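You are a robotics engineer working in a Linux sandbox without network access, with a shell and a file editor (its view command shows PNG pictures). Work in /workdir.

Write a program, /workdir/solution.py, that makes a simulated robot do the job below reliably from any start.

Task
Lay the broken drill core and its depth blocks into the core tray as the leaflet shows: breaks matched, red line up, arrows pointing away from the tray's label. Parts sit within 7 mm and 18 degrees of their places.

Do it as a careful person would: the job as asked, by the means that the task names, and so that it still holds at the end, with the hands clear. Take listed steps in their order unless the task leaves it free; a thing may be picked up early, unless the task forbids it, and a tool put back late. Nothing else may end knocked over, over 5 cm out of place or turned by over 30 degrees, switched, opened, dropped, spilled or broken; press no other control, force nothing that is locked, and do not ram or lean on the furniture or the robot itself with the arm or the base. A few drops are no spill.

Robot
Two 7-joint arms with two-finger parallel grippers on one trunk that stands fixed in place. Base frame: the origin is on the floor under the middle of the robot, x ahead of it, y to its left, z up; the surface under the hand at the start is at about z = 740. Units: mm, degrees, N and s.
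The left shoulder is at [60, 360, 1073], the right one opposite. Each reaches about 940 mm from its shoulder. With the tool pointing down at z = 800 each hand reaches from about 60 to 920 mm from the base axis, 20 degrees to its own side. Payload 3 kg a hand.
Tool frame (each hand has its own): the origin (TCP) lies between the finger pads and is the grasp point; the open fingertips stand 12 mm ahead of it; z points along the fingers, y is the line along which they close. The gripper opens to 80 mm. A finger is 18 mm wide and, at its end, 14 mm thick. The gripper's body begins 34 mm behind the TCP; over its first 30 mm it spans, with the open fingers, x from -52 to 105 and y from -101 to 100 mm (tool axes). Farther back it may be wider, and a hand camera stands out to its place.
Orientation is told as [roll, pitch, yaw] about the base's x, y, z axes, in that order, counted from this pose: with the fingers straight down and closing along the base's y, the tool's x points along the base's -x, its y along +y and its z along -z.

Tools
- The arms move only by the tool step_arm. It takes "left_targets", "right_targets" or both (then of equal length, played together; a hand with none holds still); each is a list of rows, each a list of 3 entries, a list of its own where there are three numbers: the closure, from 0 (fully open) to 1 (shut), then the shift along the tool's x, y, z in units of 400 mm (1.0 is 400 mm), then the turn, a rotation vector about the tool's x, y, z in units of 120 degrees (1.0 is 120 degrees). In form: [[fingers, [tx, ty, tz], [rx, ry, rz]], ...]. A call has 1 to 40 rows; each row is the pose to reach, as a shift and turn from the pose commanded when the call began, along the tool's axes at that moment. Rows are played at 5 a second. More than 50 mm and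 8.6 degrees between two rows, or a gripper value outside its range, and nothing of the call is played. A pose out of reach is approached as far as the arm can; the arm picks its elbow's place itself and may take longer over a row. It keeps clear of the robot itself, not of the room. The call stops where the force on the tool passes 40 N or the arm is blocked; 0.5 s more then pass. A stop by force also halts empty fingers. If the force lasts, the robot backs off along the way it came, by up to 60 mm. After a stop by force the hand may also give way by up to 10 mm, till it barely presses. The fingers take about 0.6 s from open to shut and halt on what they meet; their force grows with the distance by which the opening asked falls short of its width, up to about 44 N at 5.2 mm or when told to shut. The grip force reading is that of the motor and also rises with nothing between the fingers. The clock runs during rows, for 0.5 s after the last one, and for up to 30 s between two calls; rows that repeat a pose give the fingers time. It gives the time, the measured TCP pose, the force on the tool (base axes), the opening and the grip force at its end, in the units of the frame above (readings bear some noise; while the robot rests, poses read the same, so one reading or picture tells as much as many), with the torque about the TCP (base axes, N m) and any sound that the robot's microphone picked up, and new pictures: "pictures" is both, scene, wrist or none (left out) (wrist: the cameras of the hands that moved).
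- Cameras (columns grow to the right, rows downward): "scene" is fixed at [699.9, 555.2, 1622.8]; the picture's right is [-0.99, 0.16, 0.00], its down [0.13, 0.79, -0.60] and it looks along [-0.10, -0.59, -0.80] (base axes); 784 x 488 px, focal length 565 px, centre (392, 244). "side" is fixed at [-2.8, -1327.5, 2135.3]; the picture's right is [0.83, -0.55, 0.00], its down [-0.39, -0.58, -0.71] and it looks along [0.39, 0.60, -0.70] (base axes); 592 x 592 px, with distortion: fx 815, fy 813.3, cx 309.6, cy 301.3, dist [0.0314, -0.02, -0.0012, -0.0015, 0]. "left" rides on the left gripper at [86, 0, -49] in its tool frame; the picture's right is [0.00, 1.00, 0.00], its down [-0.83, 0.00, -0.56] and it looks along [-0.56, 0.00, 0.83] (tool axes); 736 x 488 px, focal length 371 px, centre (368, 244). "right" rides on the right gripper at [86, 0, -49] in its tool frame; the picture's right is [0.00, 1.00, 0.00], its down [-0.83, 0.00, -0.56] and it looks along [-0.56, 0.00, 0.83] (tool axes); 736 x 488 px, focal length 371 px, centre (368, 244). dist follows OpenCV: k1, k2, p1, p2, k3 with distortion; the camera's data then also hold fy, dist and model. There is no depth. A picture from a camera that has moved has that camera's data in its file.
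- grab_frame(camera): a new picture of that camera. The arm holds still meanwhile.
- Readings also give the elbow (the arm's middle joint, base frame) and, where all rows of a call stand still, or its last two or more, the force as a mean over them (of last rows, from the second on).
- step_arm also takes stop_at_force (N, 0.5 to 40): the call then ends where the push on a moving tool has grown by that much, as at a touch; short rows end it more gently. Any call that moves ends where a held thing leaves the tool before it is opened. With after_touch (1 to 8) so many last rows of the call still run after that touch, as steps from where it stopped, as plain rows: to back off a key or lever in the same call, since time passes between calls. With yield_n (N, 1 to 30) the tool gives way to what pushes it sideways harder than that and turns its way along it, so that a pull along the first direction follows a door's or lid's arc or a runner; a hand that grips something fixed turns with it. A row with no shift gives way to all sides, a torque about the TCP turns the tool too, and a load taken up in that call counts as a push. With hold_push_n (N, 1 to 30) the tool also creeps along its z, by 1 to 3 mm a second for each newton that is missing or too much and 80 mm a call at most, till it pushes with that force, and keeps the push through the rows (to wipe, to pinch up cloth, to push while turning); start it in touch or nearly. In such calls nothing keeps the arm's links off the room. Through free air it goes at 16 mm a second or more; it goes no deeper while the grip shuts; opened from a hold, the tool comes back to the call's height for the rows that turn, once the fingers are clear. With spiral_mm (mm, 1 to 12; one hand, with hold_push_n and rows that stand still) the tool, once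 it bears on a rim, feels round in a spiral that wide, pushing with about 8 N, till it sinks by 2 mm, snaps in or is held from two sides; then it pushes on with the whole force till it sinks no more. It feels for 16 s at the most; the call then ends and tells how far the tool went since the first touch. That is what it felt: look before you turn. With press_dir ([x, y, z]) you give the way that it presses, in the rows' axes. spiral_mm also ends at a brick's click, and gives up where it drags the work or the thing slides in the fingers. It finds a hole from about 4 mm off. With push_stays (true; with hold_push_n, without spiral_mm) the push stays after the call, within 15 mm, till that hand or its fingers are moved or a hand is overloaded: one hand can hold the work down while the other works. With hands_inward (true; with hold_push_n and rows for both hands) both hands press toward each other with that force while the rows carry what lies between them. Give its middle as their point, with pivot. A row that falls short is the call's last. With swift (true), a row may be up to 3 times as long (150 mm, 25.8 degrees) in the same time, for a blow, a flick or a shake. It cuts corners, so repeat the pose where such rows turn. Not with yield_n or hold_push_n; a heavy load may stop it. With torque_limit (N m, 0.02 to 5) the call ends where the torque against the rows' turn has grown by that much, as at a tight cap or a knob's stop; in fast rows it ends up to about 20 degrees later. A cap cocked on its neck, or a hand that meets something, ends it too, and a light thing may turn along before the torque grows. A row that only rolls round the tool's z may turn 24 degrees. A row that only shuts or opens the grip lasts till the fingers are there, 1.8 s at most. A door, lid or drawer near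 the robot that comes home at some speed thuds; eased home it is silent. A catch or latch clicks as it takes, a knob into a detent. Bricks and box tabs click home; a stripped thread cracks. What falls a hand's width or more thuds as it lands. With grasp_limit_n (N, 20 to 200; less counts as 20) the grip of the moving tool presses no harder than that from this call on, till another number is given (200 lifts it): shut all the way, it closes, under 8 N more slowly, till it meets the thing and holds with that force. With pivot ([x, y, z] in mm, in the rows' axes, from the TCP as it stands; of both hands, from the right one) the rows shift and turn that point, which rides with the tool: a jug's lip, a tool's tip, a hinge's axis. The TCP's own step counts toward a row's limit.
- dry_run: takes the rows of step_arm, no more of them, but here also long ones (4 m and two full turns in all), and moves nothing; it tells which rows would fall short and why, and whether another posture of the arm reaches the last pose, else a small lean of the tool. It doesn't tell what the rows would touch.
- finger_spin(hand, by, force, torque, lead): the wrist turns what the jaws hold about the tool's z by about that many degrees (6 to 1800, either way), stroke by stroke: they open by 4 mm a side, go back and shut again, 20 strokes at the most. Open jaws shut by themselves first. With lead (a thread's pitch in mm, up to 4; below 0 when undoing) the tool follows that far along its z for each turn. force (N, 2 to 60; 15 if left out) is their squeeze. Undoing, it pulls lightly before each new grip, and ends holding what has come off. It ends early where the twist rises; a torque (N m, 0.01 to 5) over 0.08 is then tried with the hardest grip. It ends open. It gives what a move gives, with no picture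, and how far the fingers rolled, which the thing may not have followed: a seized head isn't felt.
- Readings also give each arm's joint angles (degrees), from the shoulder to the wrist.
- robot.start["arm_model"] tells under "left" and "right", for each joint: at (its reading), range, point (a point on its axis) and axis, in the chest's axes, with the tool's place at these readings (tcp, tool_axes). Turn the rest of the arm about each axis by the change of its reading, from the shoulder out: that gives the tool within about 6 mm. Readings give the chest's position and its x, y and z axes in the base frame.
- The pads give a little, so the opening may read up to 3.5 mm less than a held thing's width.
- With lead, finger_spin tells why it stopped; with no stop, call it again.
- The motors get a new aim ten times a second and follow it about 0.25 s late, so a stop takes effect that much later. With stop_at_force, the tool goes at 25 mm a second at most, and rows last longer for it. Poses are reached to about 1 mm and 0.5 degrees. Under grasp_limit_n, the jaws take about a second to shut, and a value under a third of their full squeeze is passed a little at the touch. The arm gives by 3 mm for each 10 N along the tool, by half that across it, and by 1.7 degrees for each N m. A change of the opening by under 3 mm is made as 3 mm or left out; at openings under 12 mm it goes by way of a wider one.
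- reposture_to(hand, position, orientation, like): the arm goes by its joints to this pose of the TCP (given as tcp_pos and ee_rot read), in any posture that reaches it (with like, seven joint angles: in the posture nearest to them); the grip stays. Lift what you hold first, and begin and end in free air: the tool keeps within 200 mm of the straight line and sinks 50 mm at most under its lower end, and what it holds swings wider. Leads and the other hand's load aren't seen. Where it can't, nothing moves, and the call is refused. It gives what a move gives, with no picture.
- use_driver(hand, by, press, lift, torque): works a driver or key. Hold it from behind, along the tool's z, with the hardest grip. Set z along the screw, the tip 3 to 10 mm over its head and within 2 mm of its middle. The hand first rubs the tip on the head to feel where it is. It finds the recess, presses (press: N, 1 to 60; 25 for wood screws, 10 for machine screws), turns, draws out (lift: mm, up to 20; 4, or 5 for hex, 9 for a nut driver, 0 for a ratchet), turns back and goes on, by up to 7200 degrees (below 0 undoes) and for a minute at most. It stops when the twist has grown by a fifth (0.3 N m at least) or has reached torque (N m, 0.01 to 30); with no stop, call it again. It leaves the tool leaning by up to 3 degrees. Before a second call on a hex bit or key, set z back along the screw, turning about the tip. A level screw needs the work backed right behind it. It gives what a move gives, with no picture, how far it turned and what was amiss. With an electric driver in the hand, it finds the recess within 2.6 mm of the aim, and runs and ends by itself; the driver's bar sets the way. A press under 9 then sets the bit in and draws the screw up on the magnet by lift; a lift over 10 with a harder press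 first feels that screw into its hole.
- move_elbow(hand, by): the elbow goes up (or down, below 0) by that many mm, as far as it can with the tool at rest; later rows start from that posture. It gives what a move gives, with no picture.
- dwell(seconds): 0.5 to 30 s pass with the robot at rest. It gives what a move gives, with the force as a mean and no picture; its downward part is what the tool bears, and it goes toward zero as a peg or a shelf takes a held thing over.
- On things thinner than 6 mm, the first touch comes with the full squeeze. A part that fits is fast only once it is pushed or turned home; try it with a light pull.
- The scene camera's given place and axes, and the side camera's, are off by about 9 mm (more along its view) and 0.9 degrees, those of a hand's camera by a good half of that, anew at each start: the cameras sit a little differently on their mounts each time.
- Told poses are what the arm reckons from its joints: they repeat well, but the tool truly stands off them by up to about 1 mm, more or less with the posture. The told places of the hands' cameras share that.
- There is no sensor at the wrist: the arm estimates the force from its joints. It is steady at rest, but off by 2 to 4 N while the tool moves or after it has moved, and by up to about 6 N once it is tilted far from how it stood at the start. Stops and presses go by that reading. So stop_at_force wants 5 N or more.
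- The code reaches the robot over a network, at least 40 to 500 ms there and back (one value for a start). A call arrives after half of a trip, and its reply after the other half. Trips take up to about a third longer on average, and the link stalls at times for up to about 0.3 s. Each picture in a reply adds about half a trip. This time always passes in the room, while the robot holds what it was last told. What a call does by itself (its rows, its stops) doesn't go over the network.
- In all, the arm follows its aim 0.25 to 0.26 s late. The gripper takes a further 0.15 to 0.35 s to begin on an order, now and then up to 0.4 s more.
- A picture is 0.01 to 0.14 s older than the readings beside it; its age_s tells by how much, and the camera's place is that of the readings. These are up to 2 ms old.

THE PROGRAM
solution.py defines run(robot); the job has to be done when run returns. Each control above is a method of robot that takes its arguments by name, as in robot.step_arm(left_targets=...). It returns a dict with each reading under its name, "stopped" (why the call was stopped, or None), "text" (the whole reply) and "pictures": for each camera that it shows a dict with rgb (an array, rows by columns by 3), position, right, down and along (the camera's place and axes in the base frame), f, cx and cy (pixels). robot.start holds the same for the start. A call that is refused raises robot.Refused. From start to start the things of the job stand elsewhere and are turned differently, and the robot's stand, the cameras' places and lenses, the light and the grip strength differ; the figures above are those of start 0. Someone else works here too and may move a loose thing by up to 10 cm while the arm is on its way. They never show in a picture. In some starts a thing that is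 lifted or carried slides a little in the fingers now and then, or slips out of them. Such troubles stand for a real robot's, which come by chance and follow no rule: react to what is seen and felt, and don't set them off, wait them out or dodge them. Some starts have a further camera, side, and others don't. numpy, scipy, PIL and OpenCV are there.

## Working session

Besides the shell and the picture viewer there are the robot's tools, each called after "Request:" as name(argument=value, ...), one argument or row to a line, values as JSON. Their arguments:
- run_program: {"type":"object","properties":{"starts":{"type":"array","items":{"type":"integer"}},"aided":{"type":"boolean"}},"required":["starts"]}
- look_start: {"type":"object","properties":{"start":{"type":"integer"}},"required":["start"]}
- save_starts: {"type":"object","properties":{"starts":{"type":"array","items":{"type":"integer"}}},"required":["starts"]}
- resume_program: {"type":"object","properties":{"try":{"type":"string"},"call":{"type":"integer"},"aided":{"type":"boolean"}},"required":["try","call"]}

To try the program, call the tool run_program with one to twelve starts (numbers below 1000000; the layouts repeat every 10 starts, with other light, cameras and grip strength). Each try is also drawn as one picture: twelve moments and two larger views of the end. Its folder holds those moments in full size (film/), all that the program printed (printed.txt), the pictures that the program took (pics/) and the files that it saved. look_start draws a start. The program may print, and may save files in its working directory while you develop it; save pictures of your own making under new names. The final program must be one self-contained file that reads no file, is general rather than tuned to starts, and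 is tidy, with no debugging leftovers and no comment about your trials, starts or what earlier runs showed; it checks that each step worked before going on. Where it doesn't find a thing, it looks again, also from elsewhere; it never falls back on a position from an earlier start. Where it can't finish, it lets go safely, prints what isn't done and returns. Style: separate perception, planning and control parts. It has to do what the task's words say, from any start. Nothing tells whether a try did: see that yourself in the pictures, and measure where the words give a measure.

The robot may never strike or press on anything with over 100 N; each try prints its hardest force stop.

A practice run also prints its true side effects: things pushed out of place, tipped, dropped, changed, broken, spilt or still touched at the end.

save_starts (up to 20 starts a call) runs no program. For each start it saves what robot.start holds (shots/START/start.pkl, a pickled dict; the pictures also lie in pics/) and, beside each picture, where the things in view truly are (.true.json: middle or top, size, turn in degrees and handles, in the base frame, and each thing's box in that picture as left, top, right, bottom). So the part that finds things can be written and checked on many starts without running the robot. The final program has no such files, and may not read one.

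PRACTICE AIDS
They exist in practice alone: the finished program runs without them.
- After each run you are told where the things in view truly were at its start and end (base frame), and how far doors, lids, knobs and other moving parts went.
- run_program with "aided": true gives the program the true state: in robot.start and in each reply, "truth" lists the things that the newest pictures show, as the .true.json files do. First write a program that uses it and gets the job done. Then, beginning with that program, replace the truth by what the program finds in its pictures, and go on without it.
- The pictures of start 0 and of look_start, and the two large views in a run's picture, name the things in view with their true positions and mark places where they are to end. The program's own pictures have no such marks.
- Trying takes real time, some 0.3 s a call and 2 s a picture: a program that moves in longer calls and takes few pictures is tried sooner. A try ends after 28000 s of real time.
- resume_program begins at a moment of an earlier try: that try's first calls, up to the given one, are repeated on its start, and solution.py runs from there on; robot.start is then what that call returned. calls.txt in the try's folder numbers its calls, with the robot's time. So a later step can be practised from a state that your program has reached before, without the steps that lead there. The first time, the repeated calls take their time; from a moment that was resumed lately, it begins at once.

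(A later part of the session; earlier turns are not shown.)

Request:
resume_program(
  try="041_start33",
  call=202,
  aided=true,
)

```text
start 33: the program ran to its end; ended at 513 s after 77 calls; force stops 0; side effects: cr piece11 is still touched; picture: runs/043_start33/film.png
truly, at the start (base frame, mm): yellow depth block middle [588.0, -174.0, 760.0], turned 167.0 degrees; short laterite piece middle [905.0, -544.0, 758.0], turned -172.0 degrees; long laterite piece middle [749.0, 337.0, 758.0], turned 142.0 degrees; short sandstone piece middle [635.0, -16.0, 758.0], turned -107.0 degrees; long sandstone piece middle [750.0, -519.0, 766.0], turned -90.0 degrees; green depth block middle [607.0, 122.0, 760.0], turned 31.0 degrees; long marl piece middle [682.0, 221.0, 766.0], turned -90.0 degrees; short marl piece middle [818.0, -539.0, 766.0], turned -90.0 degrees; long limestone piece middle [666.0, -654.0, 758.0], turned -28.0 degrees; short limestone piece middle [601.0, 245.0, 758.0], turned 179.0 degrees; red depth block middle [622.0, -286.0, 760.0], turned 164.0 degrees; short basalt piece middle [750.0, -397.0, 766.0], turned -90.0 degrees; long basalt piece middle [750.0, 106.0, 766.0], turned -90.0 degrees; short granite piece middle [915.0, 209.0, 758.0], turned -78.0 degrees; long granite piece middle [607.0, -423.0, 758.0], turned 71.0 degrees; white depth block middle [593.0, -100.0, 760.0], turned 134.0 degrees
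truly, at the end (base frame, mm): yellow depth block middle [824.0, -17.0, 765.0], turned 91.0 degrees; short laterite piece middle [990.0, -498.0, 758.0], turned -171.0 degrees; long laterite piece middle [749.0, 337.0, 758.0], turned 142.0 degrees; short sandstone piece middle [635.0, -16.0, 758.0], turned -107.0 degrees; long sandstone piece middle [750.0, -519.0, 766.0], turned -90.0 degrees; green depth block middle [607.0, 122.0, 760.0], turned 31.0 degrees; long marl piece middle [682.0, 221.0, 766.0], turned -90.0 degrees; short marl piece middle [818.0, -539.0, 766.0], turned -90.0 degrees; long limestone piece middle [666.0, -654.0, 758.0], turned -28.0 degrees; short limestone piece middle [601.0, 245.0, 758.0], turned 179.0 degrees; red depth block middle [622.0, -286.0, 760.0], turned 164.0 degrees; short basalt piece middle [750.0, -397.0, 766.0], turned -90.0 degrees; long basalt piece middle [750.0, 106.0, 766.0], turned -90.0 degrees; short granite piece middle [915.0, 209.0, 758.0], turned -78.0 degrees; long granite piece middle [869.0, -464.0, 876.0], turned -9.0 degrees; white depth block middle [593.0, -100.0, 760.0], turned 134.0 degrees
stroke 3 3 [ 996. -532.  758.]
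  0 z -2.9 moved 0.0 [0.4, 0.4, -0.4] ([946.0, -537.0, 798.0], 8)
  7 z -3.3 moved 4.1 [1.9, 0.7, -1.9] ([945.0, -530.0, 799.0], 7)
  14 z -3.5 moved 5.1 [1.5, 0.6, -2.6] ([944.0, -525.0, 798.0], 6)
  20 z -3.4 moved 5.1 [1.0, 0.8, -3.3] ([944.0, -516.0, 799.0], 6)
  27 z -2.8 moved 5.1 [1.0, 0.4, -3.5] ([942.0, -510.0, 799.0], 6)
  34 z -2.9 moved 5.1 [1.1, -0.6, -1.9] ([941.0, -504.0, 799.0], 6)
  after 5.1
stroke 5 9 [ 995. -527.  758.]
  0 z -4.6 moved 0.0 [1.2, 1.1, -2.2] ([945.0, -532.0, 797.0], 6)
  7 z -5.4 moved 3.0 [-0.5, -0.1, 0.7] ([945.0, -526.0, 797.0], 5)
  14 z -6.8 moved 7.1 [1.5, 0.7, 0.3] ([944.0, -518.0, 796.0], 3)
  20 z -7.3 moved 10.2 [1.1, 1.7, 0.0] ([942.0, -511.0, 796.0], 3)
  27 z -7.9 moved 13.2 [-0.1, 1.1, 0.5] ([941.0, -505.0, 796.0], 3)
  34 z -9.0 moved 17.3 [-1.4, 1.0, 0.5] ([940.0, -498.0, 794.0], 2)
  after 17.3
stroke 8 12 [ 992. -510.  758.]
  0 z -7.6 moved 0.0 [-1.3, -0.1, -2.9] ([943.0, -515.0, 796.0], 2)
  7 z -8.6 moved 0.0 [-0.8, -0.5, -0.2] ([941.0, -509.0, 795.0], 2)
  14 z -9.5 moved 4.0 [-0.5, 0.6, 0.3] ([941.0, -501.0, 795.0], 2)
  20 z -10.0 moved 7.1 [0.7, 1.0, 0.3] ([939.0, -494.0, 794.0], 2)
  27 z -11.4 moved 11.0 [0.2, 1.5, 0.7] ([938.0, -487.0, 793.0], 2)
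  34 z -12.7 moved 12.2 [0.7, 1.0, -2.3] ([937.0, -482.0, 792.0], 2)
  after 12.2
```

```bash
cd /workdir && ls && ls runs | tail -8 && wc -l src/*.py && cat src/e_plan.py
```

```text
base31.txt
colstat.py
colstat2.py
colstat3.py
dev.py
e.py
e1.py
e10.py
e11.py
e12.py
e2.py
e3.py
e4.py
e5.py
e6.py
e7.py
e8.py
e9.py
ed.py
evc.py
evm.py
fit_tray.py
fv.py
kin.py
lg.sh
lib0.py
mk.sh
mkres.py
mont.py
new31.txt
o0.txt
o1.txt
o2.txt
pics
pv.py
runs
shots
sim.py
solution.py
src
src_bak1
src_bak2
src_bak3
src_bak4
src_bak5
src_bak6
src_bak7
start0
t1.py
t10.py
t11.py
t12.py
t13.py
t14.py
t15.py
t16.py
t17.py
t18.py
t19.py
t2.py
t20.py
t21.py
t22.py
t23.py
t24.py
t25.py
t26.py
t27.py
t28.py
t29.py
t3.py
t30.py
t31.py
t32.py
t33.py
t34.py
t35.py
t36.py
t37.py
t38.py
t39.py
t4.py
t40.py
t41.py
t42.py
t43.py
t44.py
t45.py
t46.py
t47.py
t48.py
t5.py
t50.py
t51.py
t52.py
t53.py
t54.py
t55.py
t56.py
t57.py
t58.py
t59.py
t6.py
t60.py
t61.py
t62.py
t7.py
t8.py
t9.py
v
038_start93
038_start94
038_start95
039_start91
040_start91
041_start33
042_start33
043_start33
   365 src/a_model.py
   247 src/b_percept.py
    57 src/base0.py
   262 src/c_find.py
    16 src/chaos.py
    27 src/collect.py
   238 src/d_scene.py
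    79 src/debug.py
    18 src/dragtest.py
   482 src/e_plan.py
   404 src/f_control.py
     5 src/only.py
    22 src/raketest.py
    19 src/restore.py
     9 src/surv.py
     9 src/surv3.py
    32 src/test1.py
    13 src/test2.py
    23 src/test3.py
    11 src/wtest.py
  2338 total


# ======================================================================================
# Planning
# ======================================================================================

HOVER, LOW_HOVER, SPARE_OPENING, SKEW_OPENING, STROKE, SURE_REACH = 55.0, 25.0, 8.0, 52.0, 34.0, 900.0

# forearms point from the wrist up the forearm's axis, whose heel lies beside the elbow; aside points from the tool's
# axis to the wrist; twists tell how far the last joint is turned from the middle of its range.
Postures = namedtuple("Postures", "wrists elbows forearms aside twists")

# Poses of the tool in a part's frame. kind is the function that lists them.
Grasps = namedtuple("Grasps", "kind tools openings costs")

# One hold of a part, which is let go at end, raised by lift; or one stroke that takes it toward end.
Move = namedtuple("Move", "cost part side kind grasp opening end lift", defaults=[None] * 7)
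NO_MOVE = Move(np.inf)


def postures_of(side, tools):
    """How the arm stands, with its elbow raised, at these tool poses."""
    axes, shoulder = tools[:, :3, 2], SHOULDERS[side]
    behind, heels = tools[:, :3, 3] - WRIST_BEHIND * axes, shoulder
    for _ in range(3):
        aside = unit(heels - behind - axes * dot(heels - behind, axes)[:, None])
        wrists = behind + WRIST_ASIDE * aside
        span, outward = norm(wrists - shoulder)[:, None], unit(wrists - shoulder)
        along = (span ** 2 + UPPER_ARM ** 2 - FOREARM ** 2) / (2 * span)
        rise, up = np.sqrt(np.maximum(UPPER_ARM ** 2 - along ** 2, 0)), unit(Z - outward * outward[:, 2:])
        elbows = shoulder + along * outward + rise * up
        heels = elbows + FOREARM_ASIDE * unit(rise * outward + (span - along) * up)
    twists = wrapped(bearing(aside, tools[:, :3, 0], tools[:, :3, 1]) + 45 * SIDES[side])
    return Postures(wrists, elbows, unit(heels - wrists), aside, twists)


def posture_costs(side, tools):
    """How awkward these tool poses are for the arm; infinite where it can't take them or its wrist might flip."""
    wrists, _, forearms, aside, twists = postures_of(side, tools)
    axes, outward = tools[:, :3, 2], wrists - SHOULDERS[side]
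    slack, twist = UPPER_ARM + FOREARM - norm(outward), np.abs(twists)
    bend, tilt = bearing(forearms, -axes, aside), tilt_of(tools @ FINGERS_DOWN)
    unflipped = dot(np.cross(axes, aside), unit(np.cross(Z, outward))) > -0.3
    strains = np.maximum([tilt / 25, np.maximum((25 - slack) / 12, 0) ** 1.5, (twist - 130) / 14, (18 - bend) / 12], 0)
    off_trunk = (slack < 470) & (tools[:, 0, 3] > np.interp(tools[:, 2, 3], (900, 1000), (400, 280)))
    in_range = (slack > 6) & (twist < 156) & (bend > 3) & (bend < 145) & (tilt < 56)
    return np.where(unflipped & off_trunk & in_range, np.square(strains).sum(axis=0), np.inf)


def split(side, tool):
    """A tool pose as position, lean and yaw, with the yaw counted within the range of the arm's last joint."""
    lean = unit(np.cross(tool[:3, 2], Z)) * tilt_of(tool @ FINGERS_DOWN)
    yaw = angles_of(moved(tool, turn=-lean) @ FINGERS_DOWN)[0]
    outward = tool[:3, 3] - SHOULDERS[side]
    twist = postures_of(side, tool[None]).twists[0]
    rough_yaw = np.degrees(np.arctan2(outward[1], outward[0])) - 45 * SIDES[side] + twist
    return np.r_[tool[:3, 3], lean[:2], rough_yaw + wrapped(yaw - rough_yaw)]


def path_through(side, tools, stride=30.0):
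    """Tool poses in short steps from the first of the given ones through the others."""
    path = [tools[0]]
    for start, end in itertools.pairwise(split(side, tool) for tool in tools):
        count = int(np.ceil(max(norm((end - start)[:3]) / stride, norm((end - start)[3:]) / 7.0)))
        path += [moved(tool_pose(step[:3], step[5]), turn=np.r_[step[3:5], 0])
                 for step in np.linspace(start, end, count + 1)[1:]]


def above(tools, height):
    """Tool poses drawn upward in the plane of the pads, so that open fingers slip past what is between them."""
    closing = tools[..., :3, 1]
    return moved(tools, height * unit(Z - closing * closing[..., 2:]))


def pad_depth(pitch):
    """How far a pad reaches below the TCP when the tool is pitched."""
    return PAD_AHEAD * np.cos(np.radians(pitch)) + PAD_HALF_WIDTH * abs(np.sin(np.radians(pitch)))


def some_of(grasps, chosen):
    return Grasps(grasps.kind, *(values[chosen] for values in grasps[1:]))


def grasps_from(kind, shape, holds):
    """Each hold is a frame on the part, how far the pads reach past it, the tool's pitch, the opening and a cost."""
    tools = np.array([frame @ pose((0, 0, pad_depth(pitch) - bite), 0, pitch) for frame, bite, pitch, _, _ in holds])
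    tools = (tools[:, None] @ [FINGERS_DOWN, pose(yaw=180) @ FINGERS_DOWN]).reshape(-1, 4, 4)
    behind = dot(tools[:, :3, 2], tools[:, :3, 3]) - (tools[:, :3, 2] @ shape.corners.T).min(axis=1)
    return some_of(Grasps(kind, tools, *np.repeat([hold[3:] for hold in holds], 2, axis=0).T), behind < PALM_BEHIND - 1)


@functools.cache
def square_grasps(part):
    """The tool's poses in a part's frame in which the pads lie flat on the part."""
    if isinstance(shape := part.shape, Core):
        return grasps_from(square_grasps, shape, [
            (pose((x, 0, 0), roll=roll), bite, pitch, 2 * Core.RADIUS + SPARE_OPENING, cost + (x / 11) ** 2)
            for x in (0, -12, 12, -24, 24) if abs(x) < shape.length / 2 - 12
            for roll in np.arange(-180, 180, 4.5) for pitch in range(-50, 51, 10)
            for bite, cost in ((9.0, 0.0), (4.8, 0.4), (2.8, 1.5 + abs(pitch) / 10))])
    return grasps_from(square_grasps, shape, [
        (pose(z * Z, yaw, quarter), bite, pitch, 2 * half_width + SPARE_OPENING, cost + z / 4)
        for yaw, half_width in ((0, shape.high[1]), (90, shape.high[0]))
        for quarter, z in ((0, 0), (180, 0), (90, 0), (-90, 0), (90, 9), (-90, 9)) for pitch in range(-50, 51, 5)
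        for bite, cost in ((6.0, 0.0), (0.0, 0.4), (-8.5, 1.5)) if quarter == 0 or bite >= 0])


def contact_lengths(core, level, tools):
    """For each tool pose, how long a stretch of a core both pads close on. Its slanted ends don't count."""
    (x_low, _, z_low), (x_high, _, z_high), _ = FINGER_BOXES[0]
    start, end = core.prisms[0].ends + np.abs(core.prisms[0].slopes) * (Core.RADIUS, -Core.RADIUS)
    flanks = apply(level, grid(np.arange(start, end), (Core.RADIUS, -Core.RADIUS), [0]).reshape(-1, 3))
    x, _, z = apply(inverse(tools), flanks).T
    return ((x_low < x) & (x < x_high) & (z_low < z) & (z < z_high)).reshape(-1, 2, len(tools)).sum(axis=0).min(axis=0)


def skew_grasps(part):
    """Grasps aslant across a part as it lies, or by a core's ends. They serve to bring it out of an awkward spot."""
    shape, (_, slope, roll) = part.shape, angles_of(part.pose)
    if isinstance(shape, Core):
        level = pose(roll=-roll)
        ways = [(90, 0, 9.0, 0), (90, 0, 1.0, 1), (0, 0, -2.0, 8)]
        ways += [(skew, x, bite, abs(skew) / 18 + abs(x) / 10)
                 for skew in (22, -22, 33, -33) for x in range(-24, 25, 8) for bite in (6.0, 11.0)]
    else:
        level = pose(pitch=slope, roll=roll).T
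        ways = [(skew, 0, bite, 12 * (1 - np.abs(level @ pose(yaw=skew))[:, 1].max()) - bite / 4)
                for skew in range(0, 180, 15) for bite in (6.0, 1.0, -4.0)]
    _, tools, _, costs = grasps_from(skew_grasps, shape, [
        (level @ pose(yaw=skew, roll=lean) @ pose(x * X), bite, pitch, WIDE_OPEN, cost + abs(lean) / 10)
        for skew, x, bite, cost in ways for lean in range(-12, 13, 4) for pitch in range(-50, 51, 5)])
    if isinstance(shape, Core):
        aslant = np.abs(tools[:, 0, 1] * norm(tools[:, 1:3, 1])) > 0.28
        contacts = contact_lengths(shape, level, tools[aslant])
        costs[aslant] += np.where(contacts >= 12, 40 / contacts.clip(1), np.inf)
    gaps = np.concatenate([shape.distance(apply(some, HAND.fingers(WIDE_OPEN)), 20).min(axis=1)
                           for some in np.array_split(tools, 40)])
    openings = np.clip(WIDE_OPEN - 2 * (gaps - 6), SKEW_OPENING, WIDE_OPEN)
    return some_of(Grasps(skew_grasps, tools, openings, costs), gaps > 2.5)


def touches(part):
    """The tool's poses in which one fingertip of the open hand lies on top of a part."""
    tools, costs = [], []
    for yaw, lean, pitch in itertools.product(range(0, 360, 15), (18, 12, -12, -18), range(-40, 41, 10)):
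        tool = pose(yaw=yaw, roll=lean) @ tool_pose((0, 0, 0), 0, pitch)
        for finger in np.split(apply(tool, HAND_CORNERS.fingers(WIDE_OPEN)), 2):
            tip = finger[finger[:, 2] < finger[:, 2].min() + 0.1].mean(axis=0)
            for x in np.linspace(-1, 1, 7) * (part.shape.length / 2 - 8) if isinstance(part.shape, Core) else [0]:
                tools.append(moved(tool, x * X - tip))
                costs.append((x / 10) ** 2)
    top = pose((*part.pose[:2, 3], apply(part.pose, part.shape.corners)[:, 2].max()), angles_of(part.pose)[0])
    return Grasps(touches, inverse(part.pose) @ top @ tools, np.full(len(tools), WIDE_OPEN), np.array(costs))


def stroked(part, way):
    """A part's pose once a fingertip on its top has gone some way. It slides along, but a core rolls sideways."""
    right = np.cross(part.pose[:3, 0], Z)
    rolled = way @ right / 2 * isinstance(part.shape, Core)
    return moved(part.pose @ pose(roll=np.degrees(rolled / Core.RADIUS)), way - rolled * right)


def raking(side, part, rake):
    """A stroke by which a held core brings a far one nearer: its way, and (pose, cost) pairs for the rake to start in.

    The rake's far end rolls the part under it. A part that would only roll past the arm is first nudged round.
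    """
    outward = unit((part.pose[:3, 3] - SHOULDERS[side]) * (1, 1, 0))
    along = part.pose[:3, 0] * (part.pose[:3, 0] @ outward)
    spot, way = part.pose[:3, 3] - along * (part.shape.length / 2 - 13), STROKE * unit(along - outward)
    if norm(along - outward) > 0.3:
        spot = spot - way / 4 + Core.RADIUS * Z
    else:
        spot, way = spot + 1.25 * way - 12 * Z, -way
    starts = []
    for turn, (yaw, pitch) in itertools.product((0, 20, -20), ((0, 10), (180, -10))):
        start = pose(spot, bearing(outward, X, Y) + turn + yaw, pitch, angles_of(rake.pose)[2])
        tip = min(apply(start, rake.shape.corners), key=Z.dot)
        starts.append((moved(start, spot - tip), abs(turn) / 10))
    return way, starts


def squared(move):
    """A move as it is once the jaws have turned a core that lay aslant between them."""
    up, closing = move.part.pose[2, :3], move.grasp[:3, 1]
    turn = moved(pose(), turn=up * np.degrees(np.arctan(closing[0] / (closing @ np.cross(up, X)))))
    return move._replace(grasp=turn @ move.grasp, end=move.end @ turn.T, opening=2 * Core.RADIUS + SPARE_OPENING)


def short_of(rest, start, shape):
    """The pose in which a part is let go for a rest. One hold can't make a quarter turn, so it tips the last bit."""
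    axis = np.cross(rest[2, :3], start[2, :3])
    end = rest @ moved(pose(), turn=-15 * axis * (norm(axis) > 0.95))
    return moved(end, (apply(rest, shape.corners)[:, 2].min() - apply(end, shape.corners)[:, 2].min()) * Z)


class Planner:
    """Chooses moves and paths that keep the hand clear of all that the scene holds."""
    REGRASP, CLUTTER_RADIUS = 12.0, 10.0

    def __init__(self, scene):
        self.scene = scene
        self.mishaps = {side: [] for side in SIDES}

    def room(self, points, without=None, limit=16.0):
        """For each row of points, their least distance from the table and from all that is on it."""
        columns = np.ascontiguousarray(np.moveaxis(points, -1, 0))
        lows, highs = columns.min(axis=2).T - limit, columns.max(axis=2).T + limit
        room = np.minimum(lows[:, 2] - self.scene.height, 0) + limit
        for thing in self.scene.solids(without):
            corners = apply(thing.pose, thing.shape.corners)
            near = ((lows < corners.max(axis=0)) & (highs > corners.min(axis=0))).all(axis=1)
            if near.any():
                room[near] = np.minimum(room[near], thing.distance(points[near], limit).min(axis=1))
        near = self.scene.clutter.query((lows + highs) / 2, distance_upper_bound=400)[0] < norm(highs - lows) / 2
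        distances = self.scene.clutter.query(points[near], distance_upper_bound=limit + self.CLUTTER_RADIUS)[0]
        room[near] = np.minimum(room[near], distances.min(axis=1) - self.CLUTTER_RADIUS)
        return room

    def finger_room(self, tools, openings, without=None, hand=HAND):
        return self.room(apply(tools, hand.fingers(openings)), without)

    def arm_room(self, side, tools, without=None, hand=HAND):
        """The room around the hand's body, the wrist and the forearm."""
        wrists, _, forearms, aside, _ = postures_of(side, tools)
        across = np.cross(tools[:, :3, 2], aside)
        balls = [tools[:, :3, 3] - behind * tools[:, :3, 2] for behind in (140, 190, 240)]
        balls += [wrists + 50 * sign * across + back * forearms for sign in (-1, 0, 1) for back in (0, 70, 140)]
        return np.minimum(self.room(apply(tools, hand.body), without), self.room(np.stack(balls, 1), without, 71) - 55)

    def reach_costs(self, side, tools):
        """The cost of gripping or letting go at these tool poses, were there room all round."""
        costs = np.full(len(tools), np.inf)
        upright = (tools[:, 2, 2] < -0.55) & (np.abs(tools[:, 2, 1]) < 0.4)
        costs[upright] = posture_costs(side, tools[upright])
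        return costs + sum(5 * alike(tools, mishap, 15, 12) for mishap in self.mishaps[side])

    def room_costs(self, side, part, tools, openings, most_lift, hand=HAND):
        """The cost of tight room at these tool poses, and how far each has to be raised to clear the fingers."""
        lifts, costs = np.zeros(len(tools)), np.full(len(tools), np.inf)
        fingers = self.finger_room(tools, openings, part, hand)
        if (wide := openings >= SKEW_OPENING).any():
            fingers[wide] = np.minimum(fingers[wide], self.finger_room(tools[wide], 0.6 * openings[wide], part, hand))
        while (tight := (fingers < 0.8) & (lifts + 1.0 - fingers <= most_lift)).any():
            lifts[tight] += 1.0 - fingers[tight]
            fingers[tight] = self.finger_room(moved(tools[tight], lifts[tight, None] * Z), openings[tight], part, hand)
        clear = fingers >= 0.8
        if clear.any():
            tools = moved(tools[clear], lifts[clear, None] * Z)
            approach = np.concatenate([tools, above(tools, HOVER / 2), above(tools, HOVER), moved(tools, HOVER * Z)])
            body = self.arm_room(side, approach, part, hand).reshape(4, -1).min(axis=0)
            costs[clear] = np.where(body > 2, 5 * np.exp(-body / 3) + (lifts[clear] / 2.5) ** 2, np.inf)
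        return costs, lifts

    def best_move(self, part, start, ends, bound=np.inf, grasps=None, sides=SIDES):
        """The best way to take a part in a single hold from a pose to any of some (pose, extra cost) pairs.

        The cheapest grasps are checked first with the hand's corners, and then with its whole skin.
        """
        grasps, best = grasps or square_grasps(part), Move(bound)
        options = {}
        for side in sides:
            costs = grasps.costs + self.reach_costs(side, start @ grasps.tools)
            options[side] = some_of(grasps._replace(costs=costs), costs < bound)
        for (end, extra), side in itertools.product(ends, sides):
            kind, tools, openings, floor = some_of(options[side], options[side].costs + extra < best.cost)
            picks, puts = start @ tools, end @ tools
            floor = floor + extra + self.reach_costs(side, puts)
            costs, lifts, checks = floor.copy(), np.zeros(len(floor)), np.zeros(len(floor), int)
            while costs.min(initial=np.inf) < best.cost:
                first = costs.argmin()
                if checks[first] == 2:
                    best = Move(costs[first], part, side, kind, tools[first], openings[first], end, lifts[first])
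                    break
                hand, count = ((HAND_CORNERS, 100), (HAND, 6))[checks[first]]
                due = np.flatnonzero((checks == checks[first]) & (costs < best.cost))
                due = due[np.argsort(costs[due])[:count]]
                checks[due] += 1
                costs[due] = floor[due] + self.room_costs(side, part, picks[due], openings[due], 0, hand)[0]
                due = due[costs[due] < best.cost]
                more, lifts[due] = self.room_costs(side, part, puts[due], openings[due], 6, hand)
                costs[due] += more
        return best if best.side else NO_MOVE

    def goals(self, part, rolls=(0, -4.5, 4.5)):
        """The poses in which a part may be let go at its place; a core rights itself from a slight roll."""
        return [(place @ pose(roll=roll), (roll / 2.5) ** 2) for place in self.scene.places(part)
                for roll in (rolls if isinstance(part.shape, Core) else [0])]

    def free_spots(self, part):
        """Places on the bare table with much room around them, near the robot's middle."""
        points = GROUND + self.scene.height * Z
        bare = self.scene.bare.copy()
        for thing in self.scene.solids():
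            bare[thing.distance(points + 10 * Z, 8) < 6] = thing is part and not self.scene.floor_under(part.pose)
        space = ndimage.distance_transform_edt(ndimage.binary_closing(bare)) * CELL
        farthest = np.max([norm((points - shoulder)[..., :2]) for shoulder in SHOULDERS.values()], axis=0)
        worth = (space > 30) * (np.minimum(space, 70) - np.maximum(farthest - 760, 0) / 8)
        return [points[cell] for cell in itertools.islice(peaks_of(worth, 0, 50), 8)]

    def rests(self, part, attitudes, in_tray=True):
        """Free poses, each with a cost, in which a part can be set down to be taken anew; the cheapest first."""
        rests = [(pose(spot, yaw) @ rest, 2 + 0.3 * rank + 1.5 * abs(np.sin(np.radians(yaw))) + tilt_of(rest) / 2)
                 for rank, spot in enumerate(self.free_spots(part)) for rest in attitudes for yaw in range(0, 360, 45)]
        if in_tray and any(tilt_of(rest) < 1 for rest in attitudes):
            rests += [(self.scene.tray.pose @ pose((x, y, part.place[2, 3]), yaw), 0.0)
                      for x in range(-90, 91, 45) for y in (-TRAY_PITCH, 0) if y < part.place[1, 3] for yaw in (0, 180)]
        skins = apply(np.reshape([rest for rest, _ in rests], (-1, 4, 4)), part.shape.skin)
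        free = self.room(skins + 2 * Z, part) > 0.5
        for other in self.scene.known_parts(part):
            free &= other.distance(skins, 20).min(axis=1) > 18
        return sorted(itertools.compress(rests, free), key=lambda pair: pair[1])

    def move_on(self, part):
        """The move that takes a part to its place, or else to a rest from which that is easier."""
        goals = self.goals(part)
        best, found = self.best_move(part, part.pose, goals), 0
        if best.cost < self.REGRASP + 4:
            return best
        attitudes = [rest for rest in part.shape.rests_near(part.pose) if tilt_of(rest) < tilt_of(part.pose) + 9]
        for rest, extra in self.rests(part, attitudes):
            bound = best.cost - self.REGRASP
            if bound <= extra or found == 5:
                break
            move = self.best_move(part, part.pose, [(short_of(rest, part.pose, part.shape), extra)], bound)
            if move.side:
                own, *others = part.shape.rests_near(rest)
                righter = [(short_of(rest @ inverse(own) @ other, rest, part.shape), self.REGRASP + tilt_of(other) / 3)
                           for other in others if tilt_of(other) < tilt_of(rest) - 9]
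                onward = self.best_move(part, rest, goals + righter, bound - move.cost)
                if onward.side:
                    best, found = move._replace(cost=move.cost + onward.cost + self.REGRASP), found + 1
        return best

    def move_aside(self, part):
        """A move that takes a part, much as it lies, to a free spot of the table."""
        def to_table(grasps, attitude):
            if not self.can_take(part, part.pose, grasps):
                return NO_MOVE
            rests = [(rest, extra) for rest, extra in self.rests(part, [attitude], False)
                     if norm((rest - part.pose)[:2, 3]) > 150]
            return self.best_move(part, part.pose, rests, grasps=grasps)

        attitude = part.shape.rests_near(part.pose)[0]
        if (move := to_table(square_grasps(part), attitude)).side:
            return move
        if isinstance(part.shape, Block):
            attitude = pose((0, 0, 0), 0, *angles_of(part.pose)[1:])
            attitude[2, 3] = -apply(attitude, part.shape.corners)[:, 2].min()
        return to_table(skew_grasps(part), attitude)

    def stroke_on(self, part, suits):
        """A stroke that rolls or drags a part over the table toward the nearest pose that suits."""
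        best, scene = NO_MOVE, self.scene
        if scene.floor_under(part.pose) or isinstance(part.shape, Core) and abs(part.pose[2, 0]) > 0.05:
            return best
        margin, grasps = min(scene.gap_to_edge(part.pose) - 12, 90), touches(part)
        for way in apply(pose(yaw=angles_of(part.pose)[0]), STROKE * np.array([Y, -Y, X, -X])):
            for count in range(1, 7):
                end = stroked(part, count * way)
                if scene.gap_to_edge(end) < margin or self.room(apply(end[None], part.shape.skin) + 4 * Z, part) < 2:
                    break
                if suits(end):
                    ends = [(moved(part.pose, 0.85 * way), count * STROKE / 2)]
                    move = self.best_move(part, part.pose, ends, best.cost, grasps)
                    best = move if move.side else best
                    break
        return best

    def can_take(self, part, frame, grasps=None, bound=30.0):
        return bool(self.best_move(part, frame, [(frame, 0.0)], bound, grasps).side)

    def next_move(self, part):
        """The next move toward laying a part. It may be that of another part, which is in the way."""
        def loose_within(frame, distance):
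            gaps = {other: other.distance(apply(frame, part.shape.skin), 100).min()
                    for other in self.scene.known_parts(part) if self.scene.misfit(other)[0] > 12}
            return sorted((other for other in gaps if gaps[other] < distance), key=gaps.get)

        def moves():
            yield from map(self.move_aside, loose_within(place, 15))
            if loose_within(place, -3):
                return
            if tilt_of(part.pose) > 45:
                yield self.stroke_on(part, lambda end: tilt_of(end) < 30 and self.can_take(part, end, bound=3.0))
            if self.can_take(part, part.pose):
                yield self.move_on(part)
                if self.scene.gap_to_things(part, apply(part.pose, part.shape.skin), 30) == 30:
                    return
            yield self.move_aside(part)
            yield from map(self.move_aside, loose_within(part.pose, 60))
            yield self.stroke_on(part, lambda end: self.can_take(part, end))

        place = self.scene.places(part)[0]
        return next((move for move in moves() if move.side), NO_MOVE)

    def rake_for(self, part):
        """The move that takes up another core, a loose one if it can, and holds it out to a core beyond reach."""
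        distance, side = min((norm(part.pose[:3, 3] - SHOULDERS[side]), side) for side in SIDES)
        best = NO_MOVE
        if isinstance(part.shape, Core) and distance > SURE_REACH and abs(part.pose[2, 0]) < 0.05:
            for rake in (other for other in self.scene.known_parts(part) if isinstance(other.shape, Core)):
                extra = self.REGRASP * (self.scene.misfit(rake)[0] < 12)
                starts = [(start, cost + extra) for start, cost in raking(side, part, rake)[1]]
                move = self.best_move(rake, rake.pose, starts, best.cost, sides=[side])
                best = move if move.side else best
        return best

    def refined(self, move):
        """Much the same move, fitted to the pose that its part is now known to have."""
        grasps = move.kind(move.part)
        ends = self.goals(move.part) if self.scene.misfit(move.part, move.end)[0] < 1 else [(move.end, 0.0)]
        return self.best_move(move.part, move.part.pose, ends, move.cost + 8,
                              some_of(grasps, alike(grasps.tools, move.grasp, 15, 20)), [move.side])

    def release(self, move, ends):
        """The move, its part already held, led to the best of some (pose, extra cost) pairs."""
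        if not ends:
            return NO_MOVE
        tools = np.array([end for end, _ in ends]) @ move.grasp
        costs, lifts = self.room_costs(move.side, move.part, tools, np.full(len(ends), move.opening), 8)
        costs += self.reach_costs(move.side, tools).clip(max=60) + [extra for _, extra in ends]
        best = costs.argmin()
        return move._replace(cost=costs[best], end=ends[best][0], lift=lifts[best]) if costs[best] < np.inf else NO_MOVE

    def hover_at(self, frame):
        """How high a part is held above a pose that it leaves or is bound for."""
        return HOVER if self.scene.floor_under(frame) else LOW_HOVER

    def entry(self, part, end):
        """The shift along the tray at which a part comes down clear of its neighbours."""
        shifts = np.arange(-10, 24, 0.5)[:, None] * self.scene.tray.pose[:3, 0]
        slices = np.concatenate([part.shape.corners * (share, 1, 1) for share in np.linspace(0, 1, 15)])
        room = self.room(apply(end, slices) + 8 * Z + shifts[:, None], part, 5.5)
        return shifts[np.argmax(room - 0.02 * norm(shifts))]

    def view_of(self, point, distance):
        """The arm and the tool pose that best show a point from above; None for both where there is none."""
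        aim = CAMERA_PLACE + distance * CAMERA_AIM
        yaws, pitches = grid((0, -35, 35), (15, 0, -15, -30)).reshape(-1, 2).T
        tools = np.array([tool_pose(point, yaw, pitch) @ pose(-aim) for yaw, pitch in zip(yaws, pitches)])
        best = np.inf, None, None
        for side in SIDES:
            clear = np.minimum(self.arm_room(side, tools), self.finger_room(tools, WIDE_OPEN)) > 15
            costs = posture_costs(side, tools) + np.abs(yaws) / 50 - pitches / 12 - SIDES[side] * point[1] / 200
            if clear.any() and costs[clear].min() < best[0]:
                best = costs[clear].min(), side, tools[clear][costs[clear].argmin()]
        return best[1:]

    def route(self, side, start, goal, opening, load=None):
        """A clear path between two tool poses, or None.

        load is a held part's points in the tool's frame. It is kept low near the table's edge, or away from it.
        """
        def via(tool, pull):
            level = tool[2, 3] if load is None else max(start[2, 3], goal[2, 3])
            inward = unit((SHOULDERS[side] - tool[:3, 3]) * [1, 1, 0])
            return moved(tool, (level + rise - tool[2, 3]) * Z + pull * inward)

        def exposure(tool):
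            return max(1 - self.scene.gap_to_edge(tool) / 130, 0) * (tool[2, 3] - self.scene.height) / 25

        best, least = None, np.inf
        stride, pulls = (30, (0, 60, 160, 260)) if load is None else (20, (0, 60, -90, 160, 260))
        ways = itertools.product((0, 25, 45, 80, 150), pulls, pulls, (0, 1))
        for cost, rise, first, last, upright in sorted((np.abs(way) @ (2, 1, 1, 90) / 30, *way) for way in ways):
            if cost < least:
                vias = [via(start, first), via(goal, last)]
                if upright:
                    midway = (split(side, vias[0]) + split(side, vias[1])) / 2
                    vias.insert(1, tool_pose(midway[:3], midway[5]))
                path = path_through(side, [start, *vias, goal], stride)
                cost += 30 * np.isinf(posture_costs(side, path[1:-1])).sum()
                cost += 0 if load is None else sum(map(exposure, path))
            if cost < least:
                rooms = [self.arm_room(side, path, hand=ROUGH_HAND), self.finger_room(path, opening, hand=ROUGH_HAND)]
                room = np.min(rooms if load is None else rooms + [self.room(apply(path, load))], axis=0)
                cost += np.sum(((14 - room[1:-1]).clip(0) / 4) ** 4)
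                if cost < least and room.min() > min(1.5, room[0] - 1):
                    best, least = path, cost
        return best
```

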